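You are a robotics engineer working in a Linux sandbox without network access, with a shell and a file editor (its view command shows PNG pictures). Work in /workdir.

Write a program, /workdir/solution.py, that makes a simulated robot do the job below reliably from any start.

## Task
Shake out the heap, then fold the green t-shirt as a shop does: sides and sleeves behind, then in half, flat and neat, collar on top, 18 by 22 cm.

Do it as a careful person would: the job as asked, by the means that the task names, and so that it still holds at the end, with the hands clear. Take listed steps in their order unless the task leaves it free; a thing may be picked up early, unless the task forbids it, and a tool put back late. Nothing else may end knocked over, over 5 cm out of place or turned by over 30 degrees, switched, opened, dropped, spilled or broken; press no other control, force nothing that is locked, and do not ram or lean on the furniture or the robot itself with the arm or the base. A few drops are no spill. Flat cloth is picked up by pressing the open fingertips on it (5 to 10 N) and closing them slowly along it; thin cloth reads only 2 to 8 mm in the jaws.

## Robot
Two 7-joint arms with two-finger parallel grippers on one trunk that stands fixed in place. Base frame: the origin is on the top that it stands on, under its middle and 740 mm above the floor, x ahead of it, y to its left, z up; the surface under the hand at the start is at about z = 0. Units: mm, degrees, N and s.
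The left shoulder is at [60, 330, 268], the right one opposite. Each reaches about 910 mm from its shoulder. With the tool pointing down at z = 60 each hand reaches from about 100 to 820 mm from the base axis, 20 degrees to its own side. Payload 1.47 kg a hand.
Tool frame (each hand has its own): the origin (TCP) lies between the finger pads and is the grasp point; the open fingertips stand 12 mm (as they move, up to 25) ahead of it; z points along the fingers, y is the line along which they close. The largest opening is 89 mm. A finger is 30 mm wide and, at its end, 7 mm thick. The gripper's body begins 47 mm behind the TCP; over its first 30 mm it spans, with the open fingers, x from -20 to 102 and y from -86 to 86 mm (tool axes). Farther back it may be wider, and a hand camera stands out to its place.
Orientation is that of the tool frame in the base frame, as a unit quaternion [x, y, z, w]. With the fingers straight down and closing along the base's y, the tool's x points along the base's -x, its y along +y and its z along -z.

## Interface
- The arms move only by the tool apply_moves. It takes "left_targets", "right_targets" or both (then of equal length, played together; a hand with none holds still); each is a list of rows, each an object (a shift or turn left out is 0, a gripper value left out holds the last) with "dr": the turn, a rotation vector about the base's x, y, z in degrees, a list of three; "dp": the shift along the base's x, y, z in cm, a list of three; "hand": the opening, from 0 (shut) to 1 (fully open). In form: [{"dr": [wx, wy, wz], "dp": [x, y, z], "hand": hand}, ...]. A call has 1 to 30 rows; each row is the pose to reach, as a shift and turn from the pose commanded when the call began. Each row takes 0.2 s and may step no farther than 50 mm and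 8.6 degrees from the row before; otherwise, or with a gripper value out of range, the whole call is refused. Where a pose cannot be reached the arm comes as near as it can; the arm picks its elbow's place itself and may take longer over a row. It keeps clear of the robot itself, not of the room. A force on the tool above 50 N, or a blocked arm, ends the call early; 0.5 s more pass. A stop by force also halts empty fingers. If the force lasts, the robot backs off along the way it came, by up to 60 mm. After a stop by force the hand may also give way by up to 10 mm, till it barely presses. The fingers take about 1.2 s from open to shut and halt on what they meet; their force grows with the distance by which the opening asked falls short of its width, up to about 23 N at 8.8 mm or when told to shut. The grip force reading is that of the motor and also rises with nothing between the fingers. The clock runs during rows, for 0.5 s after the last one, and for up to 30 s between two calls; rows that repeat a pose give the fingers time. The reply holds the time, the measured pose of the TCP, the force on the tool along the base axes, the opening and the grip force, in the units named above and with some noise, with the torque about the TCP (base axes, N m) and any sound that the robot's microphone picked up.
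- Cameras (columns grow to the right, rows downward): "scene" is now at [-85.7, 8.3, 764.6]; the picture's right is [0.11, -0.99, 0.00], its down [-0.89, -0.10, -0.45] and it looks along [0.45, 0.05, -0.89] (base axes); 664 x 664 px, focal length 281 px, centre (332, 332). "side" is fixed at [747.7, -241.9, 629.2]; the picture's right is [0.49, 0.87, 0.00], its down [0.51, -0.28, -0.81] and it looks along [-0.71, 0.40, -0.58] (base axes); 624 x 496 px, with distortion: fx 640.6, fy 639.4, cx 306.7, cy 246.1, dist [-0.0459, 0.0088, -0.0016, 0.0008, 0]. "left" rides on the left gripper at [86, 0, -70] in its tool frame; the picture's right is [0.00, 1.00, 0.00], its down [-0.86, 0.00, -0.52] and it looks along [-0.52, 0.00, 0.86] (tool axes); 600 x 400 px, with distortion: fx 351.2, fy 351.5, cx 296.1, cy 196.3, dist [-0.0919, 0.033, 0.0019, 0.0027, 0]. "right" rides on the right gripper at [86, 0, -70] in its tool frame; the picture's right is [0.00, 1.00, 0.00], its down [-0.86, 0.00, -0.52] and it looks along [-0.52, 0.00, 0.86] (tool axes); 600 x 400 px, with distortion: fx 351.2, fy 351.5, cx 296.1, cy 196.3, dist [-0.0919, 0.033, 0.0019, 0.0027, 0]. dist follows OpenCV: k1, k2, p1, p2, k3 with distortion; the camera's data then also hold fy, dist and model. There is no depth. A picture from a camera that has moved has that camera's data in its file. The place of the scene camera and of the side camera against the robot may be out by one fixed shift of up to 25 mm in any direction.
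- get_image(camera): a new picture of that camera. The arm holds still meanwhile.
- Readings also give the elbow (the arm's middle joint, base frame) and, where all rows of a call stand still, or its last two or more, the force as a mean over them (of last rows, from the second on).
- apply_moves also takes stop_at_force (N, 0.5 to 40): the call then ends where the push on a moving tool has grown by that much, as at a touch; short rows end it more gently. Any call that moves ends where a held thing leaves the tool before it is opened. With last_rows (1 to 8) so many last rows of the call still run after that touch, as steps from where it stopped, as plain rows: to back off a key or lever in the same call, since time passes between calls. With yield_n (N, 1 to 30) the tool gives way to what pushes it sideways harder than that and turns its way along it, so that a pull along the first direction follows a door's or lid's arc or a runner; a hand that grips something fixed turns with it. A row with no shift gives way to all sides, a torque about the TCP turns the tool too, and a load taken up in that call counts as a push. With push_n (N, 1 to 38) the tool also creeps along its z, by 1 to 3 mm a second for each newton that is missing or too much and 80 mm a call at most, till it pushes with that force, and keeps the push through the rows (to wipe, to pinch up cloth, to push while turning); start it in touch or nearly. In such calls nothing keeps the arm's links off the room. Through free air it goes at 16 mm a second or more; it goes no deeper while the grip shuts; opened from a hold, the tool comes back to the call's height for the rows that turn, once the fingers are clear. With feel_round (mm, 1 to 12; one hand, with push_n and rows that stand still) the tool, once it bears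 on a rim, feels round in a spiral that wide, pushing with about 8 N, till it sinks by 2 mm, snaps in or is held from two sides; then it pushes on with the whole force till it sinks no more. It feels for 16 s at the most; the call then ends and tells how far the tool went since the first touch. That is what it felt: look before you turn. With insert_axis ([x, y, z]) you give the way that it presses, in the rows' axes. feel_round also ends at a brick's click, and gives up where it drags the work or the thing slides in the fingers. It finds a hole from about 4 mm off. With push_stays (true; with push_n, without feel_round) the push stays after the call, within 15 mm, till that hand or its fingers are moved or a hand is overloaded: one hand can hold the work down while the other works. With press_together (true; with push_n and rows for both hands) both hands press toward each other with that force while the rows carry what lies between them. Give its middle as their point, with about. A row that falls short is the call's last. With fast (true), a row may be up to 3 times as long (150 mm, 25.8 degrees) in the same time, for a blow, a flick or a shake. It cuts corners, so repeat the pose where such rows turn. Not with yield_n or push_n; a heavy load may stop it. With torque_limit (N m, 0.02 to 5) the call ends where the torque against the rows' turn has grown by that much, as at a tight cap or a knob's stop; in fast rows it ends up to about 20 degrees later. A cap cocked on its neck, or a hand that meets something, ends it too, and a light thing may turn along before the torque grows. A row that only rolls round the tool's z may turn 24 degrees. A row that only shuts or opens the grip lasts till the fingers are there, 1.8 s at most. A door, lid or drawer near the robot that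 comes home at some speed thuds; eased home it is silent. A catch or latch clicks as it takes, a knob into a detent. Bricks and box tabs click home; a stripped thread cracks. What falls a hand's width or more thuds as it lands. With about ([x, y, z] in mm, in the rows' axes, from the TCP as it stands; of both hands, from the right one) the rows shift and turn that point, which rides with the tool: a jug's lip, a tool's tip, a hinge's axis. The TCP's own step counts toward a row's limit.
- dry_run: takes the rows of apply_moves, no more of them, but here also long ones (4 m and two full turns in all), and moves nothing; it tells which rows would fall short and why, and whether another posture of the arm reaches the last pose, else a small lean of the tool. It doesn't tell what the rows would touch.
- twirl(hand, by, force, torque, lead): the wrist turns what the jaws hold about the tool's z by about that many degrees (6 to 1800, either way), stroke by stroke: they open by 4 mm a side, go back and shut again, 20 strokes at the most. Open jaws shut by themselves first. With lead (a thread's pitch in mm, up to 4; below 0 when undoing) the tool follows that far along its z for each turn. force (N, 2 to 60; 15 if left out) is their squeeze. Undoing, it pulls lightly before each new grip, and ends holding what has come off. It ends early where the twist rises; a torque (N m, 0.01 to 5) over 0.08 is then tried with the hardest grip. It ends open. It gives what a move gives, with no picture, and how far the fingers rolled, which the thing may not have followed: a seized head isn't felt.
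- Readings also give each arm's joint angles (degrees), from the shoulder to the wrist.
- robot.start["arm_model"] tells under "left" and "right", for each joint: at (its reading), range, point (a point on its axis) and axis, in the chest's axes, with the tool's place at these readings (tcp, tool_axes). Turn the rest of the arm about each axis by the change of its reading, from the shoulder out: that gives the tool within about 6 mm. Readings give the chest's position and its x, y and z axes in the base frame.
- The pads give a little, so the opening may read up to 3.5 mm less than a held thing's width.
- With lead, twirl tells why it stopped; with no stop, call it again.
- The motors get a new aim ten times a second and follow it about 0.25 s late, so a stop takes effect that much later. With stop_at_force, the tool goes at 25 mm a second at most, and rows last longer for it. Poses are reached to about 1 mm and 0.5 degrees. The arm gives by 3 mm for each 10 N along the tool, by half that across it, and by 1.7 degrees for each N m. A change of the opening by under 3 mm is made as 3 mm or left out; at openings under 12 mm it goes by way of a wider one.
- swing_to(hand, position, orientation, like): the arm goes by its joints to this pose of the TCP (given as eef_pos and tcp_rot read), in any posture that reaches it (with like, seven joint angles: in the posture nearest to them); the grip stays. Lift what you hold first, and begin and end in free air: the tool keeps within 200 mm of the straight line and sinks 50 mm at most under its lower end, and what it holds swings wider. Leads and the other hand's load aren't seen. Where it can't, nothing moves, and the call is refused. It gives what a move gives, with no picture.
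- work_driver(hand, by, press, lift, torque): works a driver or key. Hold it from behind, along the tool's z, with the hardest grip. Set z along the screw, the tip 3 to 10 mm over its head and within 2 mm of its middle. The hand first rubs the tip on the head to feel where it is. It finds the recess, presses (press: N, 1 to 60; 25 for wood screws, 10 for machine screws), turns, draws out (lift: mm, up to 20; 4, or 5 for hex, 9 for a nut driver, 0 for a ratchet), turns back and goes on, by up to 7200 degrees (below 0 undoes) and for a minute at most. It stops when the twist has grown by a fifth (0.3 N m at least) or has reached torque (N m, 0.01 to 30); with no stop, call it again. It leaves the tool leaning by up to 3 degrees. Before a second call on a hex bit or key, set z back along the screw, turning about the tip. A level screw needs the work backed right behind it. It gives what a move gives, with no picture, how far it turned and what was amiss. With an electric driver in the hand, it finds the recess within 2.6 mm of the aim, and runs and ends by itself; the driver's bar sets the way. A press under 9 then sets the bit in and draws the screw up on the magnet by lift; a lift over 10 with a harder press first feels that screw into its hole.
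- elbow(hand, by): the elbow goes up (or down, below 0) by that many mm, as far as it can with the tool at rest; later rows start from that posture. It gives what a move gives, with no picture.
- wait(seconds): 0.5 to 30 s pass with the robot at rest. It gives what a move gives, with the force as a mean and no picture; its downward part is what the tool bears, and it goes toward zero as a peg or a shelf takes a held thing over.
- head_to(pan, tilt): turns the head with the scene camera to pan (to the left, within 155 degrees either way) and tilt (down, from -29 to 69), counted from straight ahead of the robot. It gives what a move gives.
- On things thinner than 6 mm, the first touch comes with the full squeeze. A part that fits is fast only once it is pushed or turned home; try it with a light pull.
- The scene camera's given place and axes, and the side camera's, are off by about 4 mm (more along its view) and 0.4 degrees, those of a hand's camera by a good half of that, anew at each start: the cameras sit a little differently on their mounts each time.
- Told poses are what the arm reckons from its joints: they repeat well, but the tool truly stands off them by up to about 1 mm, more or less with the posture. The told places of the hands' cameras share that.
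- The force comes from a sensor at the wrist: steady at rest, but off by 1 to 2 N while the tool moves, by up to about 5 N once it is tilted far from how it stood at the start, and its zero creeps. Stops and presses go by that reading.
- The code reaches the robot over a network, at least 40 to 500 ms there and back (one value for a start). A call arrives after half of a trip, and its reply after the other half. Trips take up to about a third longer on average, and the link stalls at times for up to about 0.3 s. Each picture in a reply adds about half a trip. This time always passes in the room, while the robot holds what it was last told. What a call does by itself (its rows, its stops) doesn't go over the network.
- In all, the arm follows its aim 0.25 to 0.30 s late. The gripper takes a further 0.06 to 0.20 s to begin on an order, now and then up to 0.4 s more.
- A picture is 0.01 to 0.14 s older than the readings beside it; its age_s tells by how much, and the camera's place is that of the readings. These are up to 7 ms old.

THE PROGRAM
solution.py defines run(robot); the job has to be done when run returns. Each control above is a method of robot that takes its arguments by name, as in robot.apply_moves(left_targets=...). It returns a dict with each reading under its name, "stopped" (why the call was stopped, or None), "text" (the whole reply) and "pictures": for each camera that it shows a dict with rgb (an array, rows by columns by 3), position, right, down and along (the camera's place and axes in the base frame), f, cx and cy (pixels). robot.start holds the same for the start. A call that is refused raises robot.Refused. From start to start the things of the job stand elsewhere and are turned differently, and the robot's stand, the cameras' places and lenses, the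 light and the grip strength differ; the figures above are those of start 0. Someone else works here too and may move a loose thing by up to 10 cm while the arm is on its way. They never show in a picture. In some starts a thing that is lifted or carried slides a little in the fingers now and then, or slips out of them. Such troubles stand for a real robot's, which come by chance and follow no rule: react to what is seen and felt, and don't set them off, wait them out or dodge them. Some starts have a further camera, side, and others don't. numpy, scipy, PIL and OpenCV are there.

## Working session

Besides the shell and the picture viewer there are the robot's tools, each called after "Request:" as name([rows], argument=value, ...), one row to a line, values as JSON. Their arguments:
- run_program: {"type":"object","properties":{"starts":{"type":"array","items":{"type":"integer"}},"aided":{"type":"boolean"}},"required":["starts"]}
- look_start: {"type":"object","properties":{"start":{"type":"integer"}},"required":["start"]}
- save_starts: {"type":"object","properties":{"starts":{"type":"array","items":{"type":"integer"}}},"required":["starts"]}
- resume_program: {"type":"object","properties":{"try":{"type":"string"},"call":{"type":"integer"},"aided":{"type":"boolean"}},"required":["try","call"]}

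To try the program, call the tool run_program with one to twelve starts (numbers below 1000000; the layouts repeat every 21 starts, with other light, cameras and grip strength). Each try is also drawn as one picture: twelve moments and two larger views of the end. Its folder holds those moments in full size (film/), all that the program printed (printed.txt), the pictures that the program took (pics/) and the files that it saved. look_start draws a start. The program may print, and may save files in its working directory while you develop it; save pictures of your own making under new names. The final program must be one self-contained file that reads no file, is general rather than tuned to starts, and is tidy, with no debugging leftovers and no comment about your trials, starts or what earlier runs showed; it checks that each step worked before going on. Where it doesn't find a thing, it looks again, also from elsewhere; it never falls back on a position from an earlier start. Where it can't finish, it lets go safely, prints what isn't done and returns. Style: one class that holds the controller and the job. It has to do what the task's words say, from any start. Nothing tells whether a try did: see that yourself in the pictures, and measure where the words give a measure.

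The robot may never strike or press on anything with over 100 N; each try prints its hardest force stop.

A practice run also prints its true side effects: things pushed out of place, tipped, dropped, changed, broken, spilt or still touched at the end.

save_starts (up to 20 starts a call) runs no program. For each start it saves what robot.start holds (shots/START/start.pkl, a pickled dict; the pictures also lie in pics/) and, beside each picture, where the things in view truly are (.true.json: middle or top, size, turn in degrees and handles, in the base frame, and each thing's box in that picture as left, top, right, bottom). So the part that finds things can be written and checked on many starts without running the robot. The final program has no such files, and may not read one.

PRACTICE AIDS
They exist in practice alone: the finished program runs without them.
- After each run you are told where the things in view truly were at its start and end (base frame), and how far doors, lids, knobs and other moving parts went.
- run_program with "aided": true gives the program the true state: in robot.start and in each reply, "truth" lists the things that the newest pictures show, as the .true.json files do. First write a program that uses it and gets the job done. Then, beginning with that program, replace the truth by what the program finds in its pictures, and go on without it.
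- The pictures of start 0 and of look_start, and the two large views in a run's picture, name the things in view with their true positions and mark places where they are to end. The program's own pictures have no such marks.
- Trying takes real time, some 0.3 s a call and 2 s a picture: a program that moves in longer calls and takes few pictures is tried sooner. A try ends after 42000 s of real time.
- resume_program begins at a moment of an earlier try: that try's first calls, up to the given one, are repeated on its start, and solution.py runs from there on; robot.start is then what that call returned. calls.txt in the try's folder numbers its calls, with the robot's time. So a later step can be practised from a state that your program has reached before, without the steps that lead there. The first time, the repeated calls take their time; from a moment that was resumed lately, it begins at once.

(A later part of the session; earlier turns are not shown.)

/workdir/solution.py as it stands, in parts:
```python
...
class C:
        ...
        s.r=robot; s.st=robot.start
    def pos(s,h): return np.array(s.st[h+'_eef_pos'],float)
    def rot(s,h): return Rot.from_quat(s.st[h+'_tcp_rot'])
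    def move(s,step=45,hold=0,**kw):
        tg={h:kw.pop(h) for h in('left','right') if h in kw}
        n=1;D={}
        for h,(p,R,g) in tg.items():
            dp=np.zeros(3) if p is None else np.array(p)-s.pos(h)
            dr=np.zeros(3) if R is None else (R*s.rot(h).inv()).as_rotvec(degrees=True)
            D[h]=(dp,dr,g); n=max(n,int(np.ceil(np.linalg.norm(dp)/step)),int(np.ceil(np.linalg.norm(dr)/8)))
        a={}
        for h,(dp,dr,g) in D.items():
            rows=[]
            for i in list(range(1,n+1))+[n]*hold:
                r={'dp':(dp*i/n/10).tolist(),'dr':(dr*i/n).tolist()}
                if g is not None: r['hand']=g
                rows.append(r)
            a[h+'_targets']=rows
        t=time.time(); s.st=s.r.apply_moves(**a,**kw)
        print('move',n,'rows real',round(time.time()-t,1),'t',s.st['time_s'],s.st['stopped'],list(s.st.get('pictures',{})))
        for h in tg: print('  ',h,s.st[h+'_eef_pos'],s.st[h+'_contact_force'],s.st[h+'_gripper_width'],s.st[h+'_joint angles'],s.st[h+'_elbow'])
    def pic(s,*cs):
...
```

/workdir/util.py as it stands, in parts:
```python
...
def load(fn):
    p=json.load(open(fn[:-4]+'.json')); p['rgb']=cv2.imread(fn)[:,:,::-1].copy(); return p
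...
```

View /workdir/runs/004_start0/film.png

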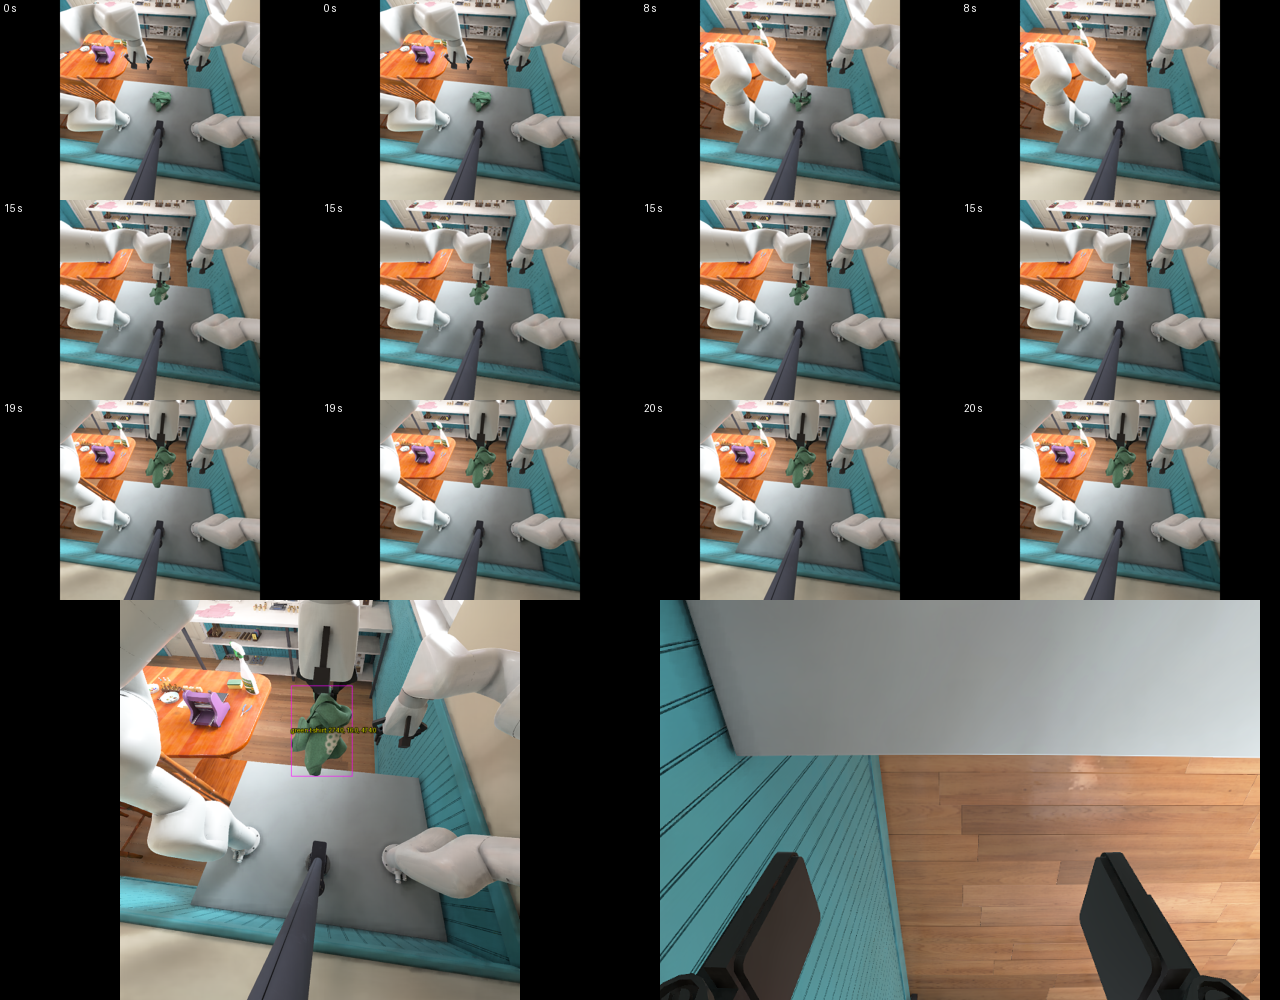

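View /workdir/v/a.png

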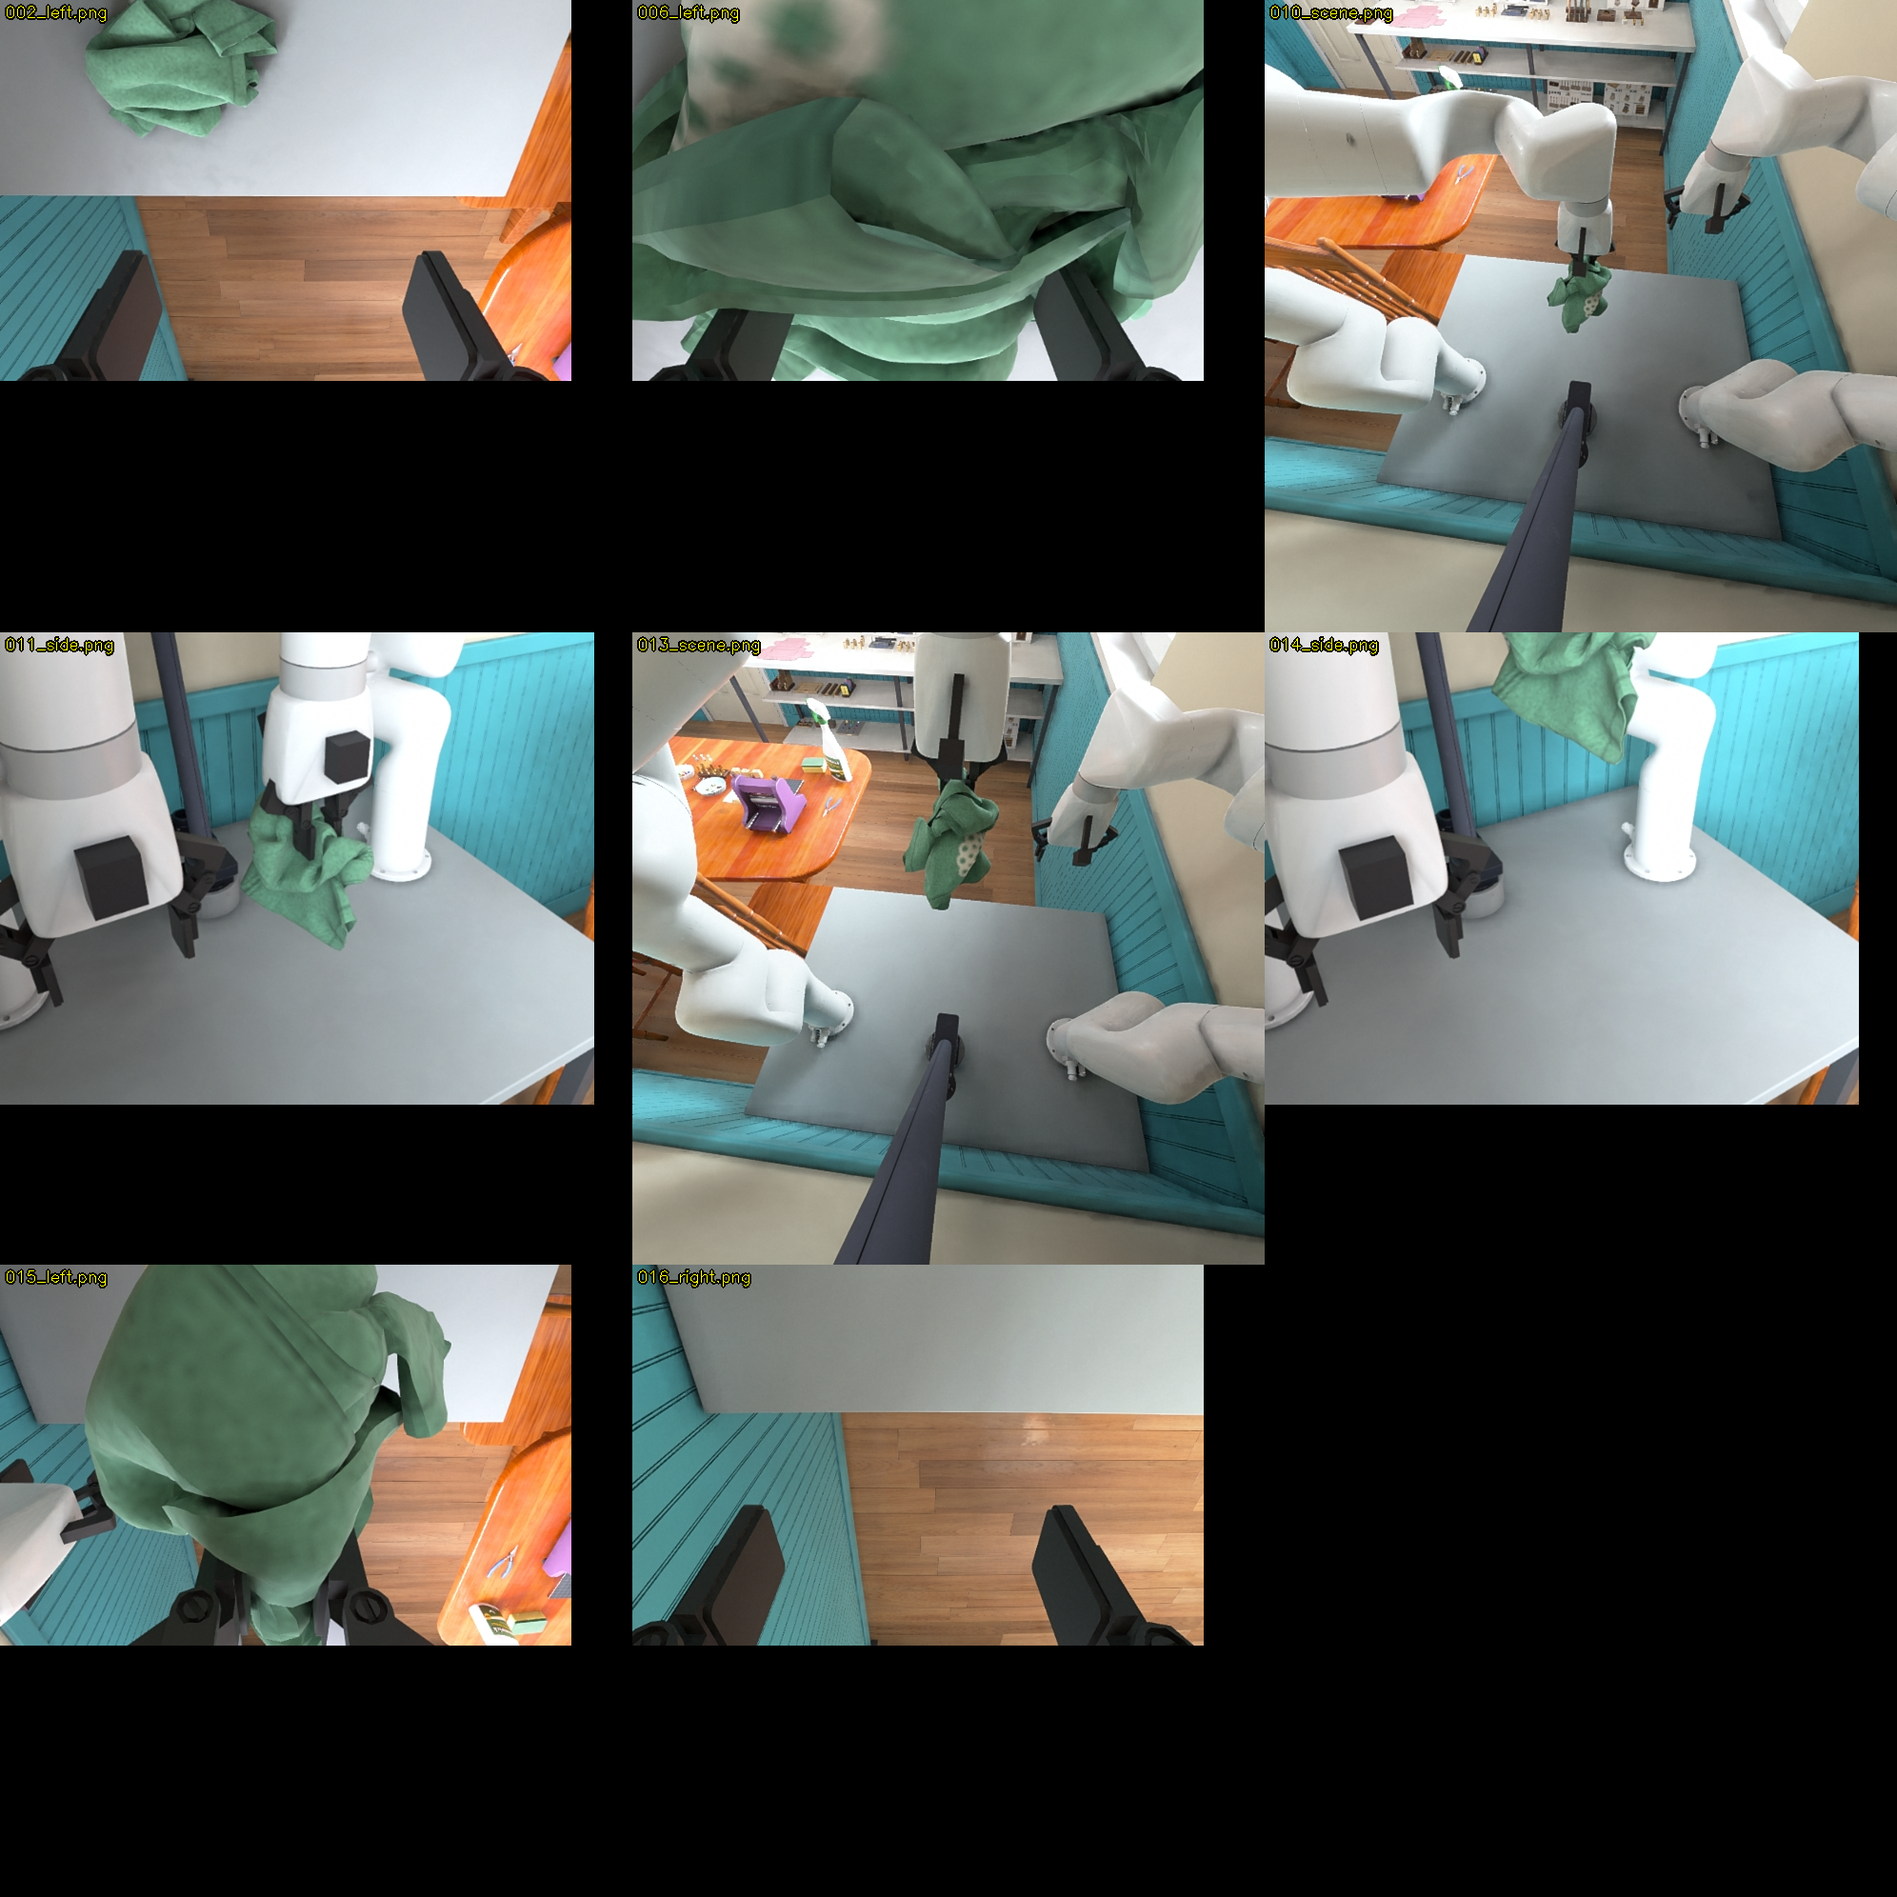

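```bash
cd /workdir; cat > kin.py <<'EOF'
import numpy as np, pickle
from scipy.spatial.transform import Rotation as Rot
def rodr(a,t):
    K=np.array([[0,-a[2],a[1]],[a[2],0,-a[0]],[-a[1],a[0],0]])
    return np.eye(3)+np.sin(t)*K+(1-np.cos(t))*K@K
class Arm:
    def __init__(s,st,h):
        m=st['arm_model'][h]; s.at=np.array(m['at']); s.rng=np.array(m['range'])
        c=np.array(st['chest position'])
        s.P=np.array(m['point'])+c; s.A=np.array(m['axis']); s.A/=np.linalg.norm(s.A,axis=1)[:,None]
        s.t=np.array(m['tcp'])+c; s.R=np.array(m['tool_axes']).T
    def fk(s,q):
        R=np.eye(3);t=np.zeros(3);P=[];A=[]
        for p,a,d in zip(s.P,s.A,np.radians(np.array(q)-s.at)):
            P.append(R@p+t);A.append(R@a)
            r=rodr(a,d); t=t+R@(p-r@p); R=R@r
        return R@s.t+t,R@s.R,np.array(P),np.array(A)
    def ik(s,q,p,R,j3=None,it=30,W=None):
        q=np.array(q,float)
        for _ in range(it):
            t,r,P,A=s.fk(q)
            e=np.r_[(p-t)/1000,Rot.from_matrix(R@r.T).as_rotvec()]
            J=np.vstack([np.cross(A,t-P).T/1000,A.T])
            if j3 is not None:
                J=np.vstack([J,np.eye(7)[2]]); e=np.r_[e,np.radians(j3-q[2])]
            if np.abs(e).max()<1e-4: return q,True
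            d=J.T@np.linalg.solve(J@J.T+1e-5*np.eye(len(J)),e)
            d*=min(1,0.4/np.abs(d).max())
            q=np.clip(q+np.degrees(d),s.rng[:,0],s.rng[:,1])
        return q,False
DOWN=Rot.from_quat([0,1,0,0])
EOF
python3 -c "
from kin import *
np.set_printoptions(precision=0,suppress=True,linewidth=200)
st=pickle.load(open('shots/0/start.pkl','rb'))
L=Arm(st,'left');R=Arm(st,'right')
# check min-norm IK
q=np.array([66.0,-31.6,-21.8,126.4,-11.3,83.6,-131.7]);p=L.fk(q)[0]
for tgt,obs in (([332.2,17.6,121.1],[70.9,-1.3,-21.9,137.5,-0.7,43.9,-130.4]),([331.8,15.4,25.2],[71.1,13.7,-20.8,140.2,10.5,27.3,-138.4]),([296.1,19.6,289.2],[74.6,-17.9,-19.3,123.9,-5.6,73.5,-121.9]),([299.7,15.5,519.3],[72.4,-3.8,-18.2,71.0,-1.3,112.9,-126.3])):
    for f in np.linspace(0,1,12)[1:]: q,ok=L.ik(q,p+(np.array(tgt)-p)*f,DOWN.as_matrix())
    p=np.array(tgt);print(q,obs)
for i in range(21):
    s=pickle.load(open(f'shots/{i}/start.pkl','rb'));print(i,np.array(s['left_joint angles']),np.array(s['left_elbow']),np.array(s['right_joint angles']),np.array(s['right_elbow']))
for j3 in (-20,0,20,40,60):
  print('j3',j3)
  for p in ([150,-100,20],[300,-250,20],[300,0,20],[300,200,20],[450,-200,20],[150,-100,300],[300,-250,300],[300,-100,300],[300,100,300],[300,-200,550],[300,0,550],[400,-350,300]):
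    q,ok=R.ik([20,-10,j3,120,0,70,-150],np.array(p),DOWN.as_matrix(),j3,60); t,r,P,A=R.fk(q)
    ext=lambda d:P[3]@d+105*abs(A[3]@d)+48*np.sqrt(1-(A[3]@d)**2)
    print(p,ok,q,P[3],'ymin %d xmin %d'%(-ext(np.array([0,-1,0])),-ext(np.array([-1,0,0]))))
"
```

```text
[  73.   -1.  -24.  138.   -1.   44. -130.] [70.9, -1.3, -21.9, 137.5, -0.7, 43.9, -130.4]
[  71.   14.  -21.  140.   11.   27. -139.] [71.1, 13.7, -20.8, 140.2, 10.5, 27.3, -138.4]
[  76.  -18.  -20.  124.   -6.   73. -122.] [74.6, -17.9, -19.3, 123.9, -5.6, 73.5, -121.9]
[  76.   -4.  -21.   72.   -2.  112. -126.] [72.4, -3.8, -18.2, 71.0, -1.3, 112.9, -126.3]
0 [  65.  -30.  -26.  121.  -13.   87. -137.] [ 36. 438. 544.] [  35.  -19.  -13.  121.   -4.   78. -156.] [  28. -367.  562.]
1 [  40.  -12.   -1.  108.   -0.   85. -142.] [ 52. 338. 565.] [-50. -32.  44. 132.  22.  73. 162.] [  10. -212.  537.]
2 [  36.  -20.  -13.  125.   -4.   74. -156.] [ 27. 369. 561.] [  48.  -16.  -10.  112.   -3.   84. -141.] [  44. -361.  564.]
3 [  26.    6.   12.   94.   -1.   79. -141.] [130. 283. 554.] [-61. -18.  51. 119.  14.  73. 165.] [  68. -261.  557.]
4 [  28.    4.    9.   97.   -1.   78. -143.] [121. 288. 556.] [-54. -38.  38. 126.  22.  85. 156.] [   1. -193.  526.]
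5 [  26.   -1.    6.  113.    0.   68. -148.] [ 99. 305. 562.] [  31.  -37.  -17.  132.  -10.   83. -162.] [ -48. -412.  533.]
6 [-56. -18.  40. 113.  12.  81. 161.] [ 57. 266. 559.] [  38.  -11.    2.  113.    0.   78. -141.] [  55. -332.  566.]
7 [  61.  -25.  -22.  118.   -9.   86. -139.] [ 39. 409. 554.] [  19.  -25.   -3.  134.   -2.   71. -163.] [ -11. -358.  556.]
8 [  54.  -18.  -15.  118.   -5.   79. -140.] [ 47. 371. 563.] [  32.  -20.  -12.  131.   -4.   68. -157.] [  21. -367.  561.]
9 [-55. -41.  33. 128.  21.  88. 150.] [ -6. 184. 519.] [  17.   19.   22.   84.   -7.   78. -140.] [ 190. -269.  528.]
10 [  49.  -17.  -11.  116.   -3.   80. -141.] [ 44. 363. 563.] [  39.  -32.  -20.  125.  -11.   86. -158.] [ -19. -417.  542.]
11 [  40.   -9.    0.  116.    0.   73. -139.] [ 66. 325. 566.] [  35.  -34.  -19.  134.  -10.   78. -159.] [ -30. -413.  539.]
12 [  62.  -25.  -23.  120.  -10.   83. -138.] [ 40. 411. 554.] [  42.  -18.  -18.  127.   -6.   70. -153.] [  41. -370.  562.]
13 [  39.  -15.  -14.  123.   -4.   72. -154.] [ 46. 358. 564.] [  24.  -31.    2.  127.    1.   83. -154.] [ -36. -370.  547.]
14 [-39. -25.  21. 125.   9.  78. 158.] [  9. 265. 554.] [  28.    6.    9.   97.   -1.   77. -142.] [ 126. -285.  555.]
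15 [  28.    7.   11.   97.   -1.   76. -140.] [132. 280. 552.] [-52. -42.  36. 128.  23.  89. 156.] [ -19. -181.  513.]
16 [  39.  -13.  -14.  123.   -3.   70. -153.] [ 54. 351. 565.] [  22.  -31.    4.  127.    2.   84. -155.] [ -39. -365.  546.]
17 [  50.  -22.  -14.  126.   -6.   76. -142.] [ 29. 387. 559.] [  46.  -16.  -20.  120.   -6.   75. -152.] [  49. -368.  563.]
18 [  48.  -16.  -10.  111.   -3.   85. -141.] [ 46. 359. 564.] [  46.  -17.  -20.  120.   -6.   76. -152.] [  48. -369.  563.]
19 [  48.  -19.  -11.  115.   -4.   84. -142.] [ 37. 370. 562.] [  35.  -17.  -12.  127.   -4.   70. -155.] [  35. -361.  563.]
20 [-56. -34.  46. 131.  25.  76. 158.] [ 16. 197. 530.] [  28.    5.    9.  102.   -1.   74. -142.] [ 124. -286.  555.]
j3 -20
[150, -100, 20] True [  84.  -13.  -20.  174.  -14.   19. -102.] [  76. -351.  565.] ymin -439 xmin -39
[300, -250, 20] True [  35.  -12.  -20.  172.  -12.   19. -153.] [  60. -352.  565.] ymin -466 xmin -13
[300, 0, 20] True [  75.   13.  -20.  142.   10.   26. -134.] [ 107. -222.  542.] ymin -320 xmin -6
[300, 200, 20] True [  83.   39.  -20.  100.   18.   44. -126.] [ 105. -110.  464.] ymin -193 xmin -10
[450, -200, 20] True [  40.   14.  -20.  141.   11.   26. -169.] [ 162. -268.  541.] ymin -383 xmin 81
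[150, -100, 300] True [ 99. -51. -20. 142. -15.  87. -93.] [ 110. -521.  491.] ymin -574 xmin -4
[300, -250, 300] True [  49.  -49.  -20.  142.  -15.   86. -144.] [ -52. -485.  496.] ymin -597 xmin -150
[300, -100, 300] True [  69.  -31.  -20.  132.  -10.   78. -126.] [  39. -438.  545.] ymin -539 xmin -73
[300, 100, 300] True [  80.    3.  -20.  102.    1.   75. -120.] [  88. -271.  559.] ymin -364 xmin -26
[300, -200, 550] True [  64.  -25.  -20.   82.  -10.  121. -139.] [  43. -408.  555.] ymin -514 xmin -65
[300, 0, 550] True [  72.    5.  -20.   55.    2.  121. -127.] [ 101. -265.  556.] ymin -367 xmin -11
[400, -350, 300] True [  22.  -29.  -20.  131.  -10.   77. -174.] [ -26. -384.  548.] ymin -495 xmin -81
j3 0
[150, -100, 20] True [  69.  -13.    0.  174.   -0.   19. -111.] [  55. -343.  566.] ymin -425 xmin -60
[300, -250, 20] True [  18.  -12.    0.  173.   -0.   19. -162.] [  53. -332.  566.] ymin -447 xmin -25
[300, 0, 20] True [  54.   13.    0.  142.   -0.   25. -126.] [ 128. -237.  543.] ymin -337 xmin 14
[300, 200, 20] True [  66.   37.    0.  101.   -0.   42. -114.] [ 150. -130.  470.] ymin -217 xmin 35
[450, -200, 20] True [  18.   13.   -0.  141.   -0.   26. -162.] [ 171. -293.  542.] ymin -407 xmin 92
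[150, -100, 300] True [  69.  -47.    0.  143.   -0.   84. -111.] [  -5. -496.  507.] ymin -578 xmin -119
[300, -250, 300] True [  18.  -46.   -0.  142.   -0.   83. -162.] [-103. -385.  511.] ymin -499 xmin -182
[300, -100, 300] True [  44.  -29.   -0.  132.   -0.   77. -136.] [  -8. -396.  550.] ymin -504 xmin -115
[300, 100, 300] True [  61.    3.    0.  102.   -0.   75. -119.] [  92. -273.  559.] ymin -365 xmin -23
[300, -200, 550] True [  28.  -22.   -0.   82.    0.  120. -152.] [   6. -360.  559.] ymin -474 xmin -86
[300, 0, 550] True [  54.    5.    0.   55.    0.  121. -126.] [ 105. -268.  556.] ymin -368 xmin -8
[400, -350, 300] False [  -3.  -27.   -0.  131.   -0.   76. -175.] [ -26. -325.  553.] ymin -432 xmin -80
j3 20
[150, -100, 20] True [  53.  -13.   20.  174.   14.   19. -120.] [  34. -335.  565.] ymin -411 xmin -80
[300, -250, 20] True [   2.  -12.   20.  172.   12.   19. -170.] [  46. -313.  565.] ymin -428 xmin -37
[300, 0, 20] True [  33.   13.   20.  142.  -11.   26. -118.] [ 148. -252.  542.] ymin -354 xmin 35
[300, 200, 20] True [  48.   39.   20.  100.  -18.   44. -103.] [ 196. -151.  464.] ymin -239 xmin 80
[450, -200, 20] True [  -3.   14.   20.  141.  -11.   26. -154.] [ 179. -318.  541.] ymin -432 xmin 103
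[150, -100, 300] True [  38.  -51.   20.  142.   15.   87. -130.] [-106. -437.  491.] ymin -538 xmin -215
[300, -250, 300] False [ -12.  -49.   20.  142.   15.   86. -175.] [-123. -274.  496.] ymin -387 xmin -173
[300, -100, 300] True [  18.  -31.   20.  132.   10.   78. -146.] [ -48. -347.  545.] ymin -460 xmin -147
[300, 100, 300] True [  41.    3.   20.  102.   -1.   75. -118.] [  96. -275.  559.] ymin -367 xmin -19
[300, -200, 550] True [  -7.  -25.   20.   82.   10.  121. -164.] [ -14. -302.  555.] ymin -415 xmin -81
[300, 0, 550] True [  36.    5.   20.   55.   -2.  121. -125.] [ 110. -271.  556.] ymin -369 xmin -4
[400, -350, 300] False [ -28.  -29.   20.  131.   10.   77. -175.] [ -19. -267.  548.] ymin -380 xmin -85
j3 40
[150, -100, 20] True [  37.  -15.   40.  173.   28.   21. -130.] [  10. -326.  562.] ymin -396 xmin -104
[300, -250, 20] False [ -14.  -14.   40.  172.   26.   21. -175.] [  38. -290.  562.] ymin -405 xmin -49
[300, 0, 20] True [  11.   17.   40.  141.  -24.   28. -109.] [ 175. -273.  537.] ymin -376 xmin 64
[300, 200, 20] True [ 32.  46.  40.  99. -37.  49. -91.] [ 245. -175.  443.] ymin -262 xmin 132
[450, -200, 20] True [ -24.   17.   40.  140.  -24.   28. -144.] [ 189. -351.  536.] ymin -465 xmin 116
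[150, -100, 300] False [ -18.  -81.   40.  138.   43.  114. -171.] [-198. -209.  354.] ymin -320 xmin -260
[300, -250, 300] False [ -71.  -83.   40.  137.   45.  116. -175.] [ -1. -48. 342.] ymin -127 xmin -108
[300, -100, 300] True [ -11.  -41.   40.  131.   25.   83. -161.] [ -91. -267.  517.] ymin -381 xmin -171
[300, 100, 300] True [  22.    3.   40.  102.   -2.   75. -117.] [ 100. -277.  558.] ymin -369 xmin -14
[300, -200, 550] False [ -70.  -44.   40.   80.   34.  131. -175.] [  30. -153.  506.] ymin -261 xmin -68
[300, 0, 550] True [  20.    6.   40.   55.   -4.  121. -123.] [ 115. -275.  555.] ymin -369 xmin 0
[400, -350, 300] False [ -57.  -38.   40.  130.   24.   82. -175.] [   6. -187.  524.] ymin -301 xmin -76
j3 60
[150, -100, 20] True [  22.  -20.   60.  171.   43.   25. -140.] [ -25. -315.  553.] ymin -379 xmin -140
[300, -250, 20] False [ -29.  -18.   60.  170.   41.   24. -175.] [  25. -258.  555.] ymin -372 xmin -66
[300, 0, 20] True [-10.  27.  60. 139. -44.  35. -94.] [ 223. -312.  517.] ymin -414 xmin 116
[300, 200, 20] True [ 19.  59.  60.  97. -58.  61. -81.] [ 295. -201.  397.] ymin -280 xmin 194
[450, -200, 20] True [ -45.   28.   60.  138.  -45.   35. -129.] [ 206. -412.  515.] ymin -527 xmin 139
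[150, -100, 300] False [  14.  -56.   60.  148.   45.   77. -153.] [-172. -343.  455.] ymin -426 xmin -272
[300, -250, 300] False [ -61.  -73.   60.  144.   47.   93. -175.] [-33. -71. 381.] ymin -162 xmin -111
[300, -100, 300] False [ -39.  -56.   60.  130.   43.   90. -173.] [ -88. -151.  454.] ymin -258 xmin -142
[300, 100, 300] True [   3.    5.   60.  102.   -4.   75. -116.] [ 109. -282.  558.] ymin -372 xmin -6
[300, -200, 550] False [ -21.  -56.   60.  123.   45.   96. -175.] [-136. -206.  455.] ymin -310 xmin -211
[300, 0, 550] True [   4.    8.   60.   54.   -8.  121. -120.] [ 125. -279.  554.] ymin -368 xmin 9
[400, -350, 300] False [ -71.  -37.   60.  131.   32.   74. -165.] [  51. -167.  517.] ymin -280 xmin -21
```

```bash
cd /workdir; cat > exp_base.py <<'EOF'
import numpy as np, time, os, sys
sys.path.insert(0,'/workdir')
from kin import *
np.set_printoptions(precision=1,suppress=True,linewidth=200)
def yaw(a): return Rot.from_euler('z',a,degrees=True)*DOWN
class C:
    def __init__(s,robot):
        s.r=robot; s.st=robot.start; s.t0=time.time()
        s.start=int(os.getcwd().split('start')[-1].split('_')[0])
        s.arm={h:Arm(robot.start,h) for h in('left','right')} if 'arm_model' in robot.start else None
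        print('begin',time.strftime('%H:%M:%S'))
    def pos(s,h): return np.array(s.st[h+'_eef_pos'],float)
    def rot(s,h): return Rot.from_quat(s.st[h+'_tcp_rot'])
    def q(s,h): return np.array(s.st[h+'_joint angles'])
    def rep(s,what,hs,t):
        print(what,'real',round(time.time()-t,1),'t',s.st['time_s'],s.st['stopped'],[l for l in s.st['text'].split('\n') if 'leant' in l or 'short' in l or 'sound' in l])
        for h in hs: print('  ',h,s.st[h+'_eef_pos'],s.st[h+'_contact_force'],s.st[h+'_gripper_width'],s.st[h+'_joint angles'],s.st[h+'_elbow'],flush=True)
    def move(s,step=45,hold=0,**kw):
        tg={h:kw.pop(h) for h in('left','right') if h in kw}
        n=1;D={}
        for h,(p,R,g) in tg.items():
            dp=np.zeros(3) if p is None else np.array(p)-s.pos(h)
            dr=np.zeros(3) if R is None else (R*s.rot(h).inv()).as_rotvec(degrees=True)
            D[h]=(dp,dr,g); n=max(n,int(np.ceil(np.linalg.norm(dp)/step)),int(np.ceil(np.linalg.norm(dr)/(8*step/45))))
        a={}
        for h,(dp,dr,g) in D.items():
            rows=[]
            for i in list(range(1,n+1))+[n]*hold:
                r={'dp':(dp*i/n/10).tolist(),'dr':(dr*i/n).tolist()}
                if g is not None: r['hand']=g
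                rows.append(r)
            a[h+'_targets']=rows
        t=time.time(); s.st=s.r.apply_moves(**a,**kw); s.rep(f'move {n} {kw}',tg,t)
    def swing(s,h,p,R,like):
        t=time.time(); s.st=s.r.swing_to(hand=h,position=list(map(float,p)),orientation=R.as_quat().tolist(),like=list(map(float,like))); s.rep('swing',[h],t)
    def pic(s,*cs):
        for c in cs:
            t=time.time(); r=s.r.get_image(camera=c); tr=(r.get('truth') or [{}])[0]
            print('pic',c,round(time.time()-t,1),{k:tr.get(k) for k in('own_corners','neck','lies_open')})
        return r
EOF
cat exp_base.py > solution.py; cat >> solution.py <<'EOF'
def run(robot):
    c=C(robot); ctr=np.array(robot.start['truth'][0]['centre'])
    wall_left=c.start%21 in (2,6,9,14,20)
    h='right' if wall_left else 'left'; sg=1 if h=='left' else -1
    k=c.start%4
    R=yaw(0)*Rot.from_euler('y',0,degrees=True)
    p=np.array([max(ctr[0]-20,200),ctr[1]+sg*20,230])
    try:
        c.move(**{h:(p,R,1)})
        c.pic(h)
        if k==0:
            c.move(**{h:([380,sg*220,40],R,1)})
            c.move(**{h:([380,sg*220,0],R,1)},stop_at_force=4)
            c.move(**{h:(None,None,0.5)},push_n=6,hold=5)
            c.move(**{h:(None,None,0.0)},push_n=6,hold=5)
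        if k==1:
            p=[350,sg*200,300];R=yaw(-sg*90)
            q,ok=c.arm[h].ik([20,-10,10,120,0,70,110],np.array(p),R.as_matrix(),10,60);print(q,ok)
            c.swing(h,p,R,q); print(c.st['text'])
        if k==2:
            t=time.time();c.st=robot.elbow(hand=h,by=-30);c.rep('elbow',[h],t);print(c.st['text'])
        if k==3:
            c.move(**{h:([350,sg*200,300],R,1)},step=130,fast=True)
    except robot.Refused as e: print('refused',e)
    print('end',time.strftime('%H:%M:%S'))
EOF
(for i in $(seq 1 40); do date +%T; ps -eo pcpu,rss,cmd --sort=-pcpu | head -4 | cut -c1-120; sleep 15; done > /tmp/top.log 2>&1 &)
```

```text
(no output)
```

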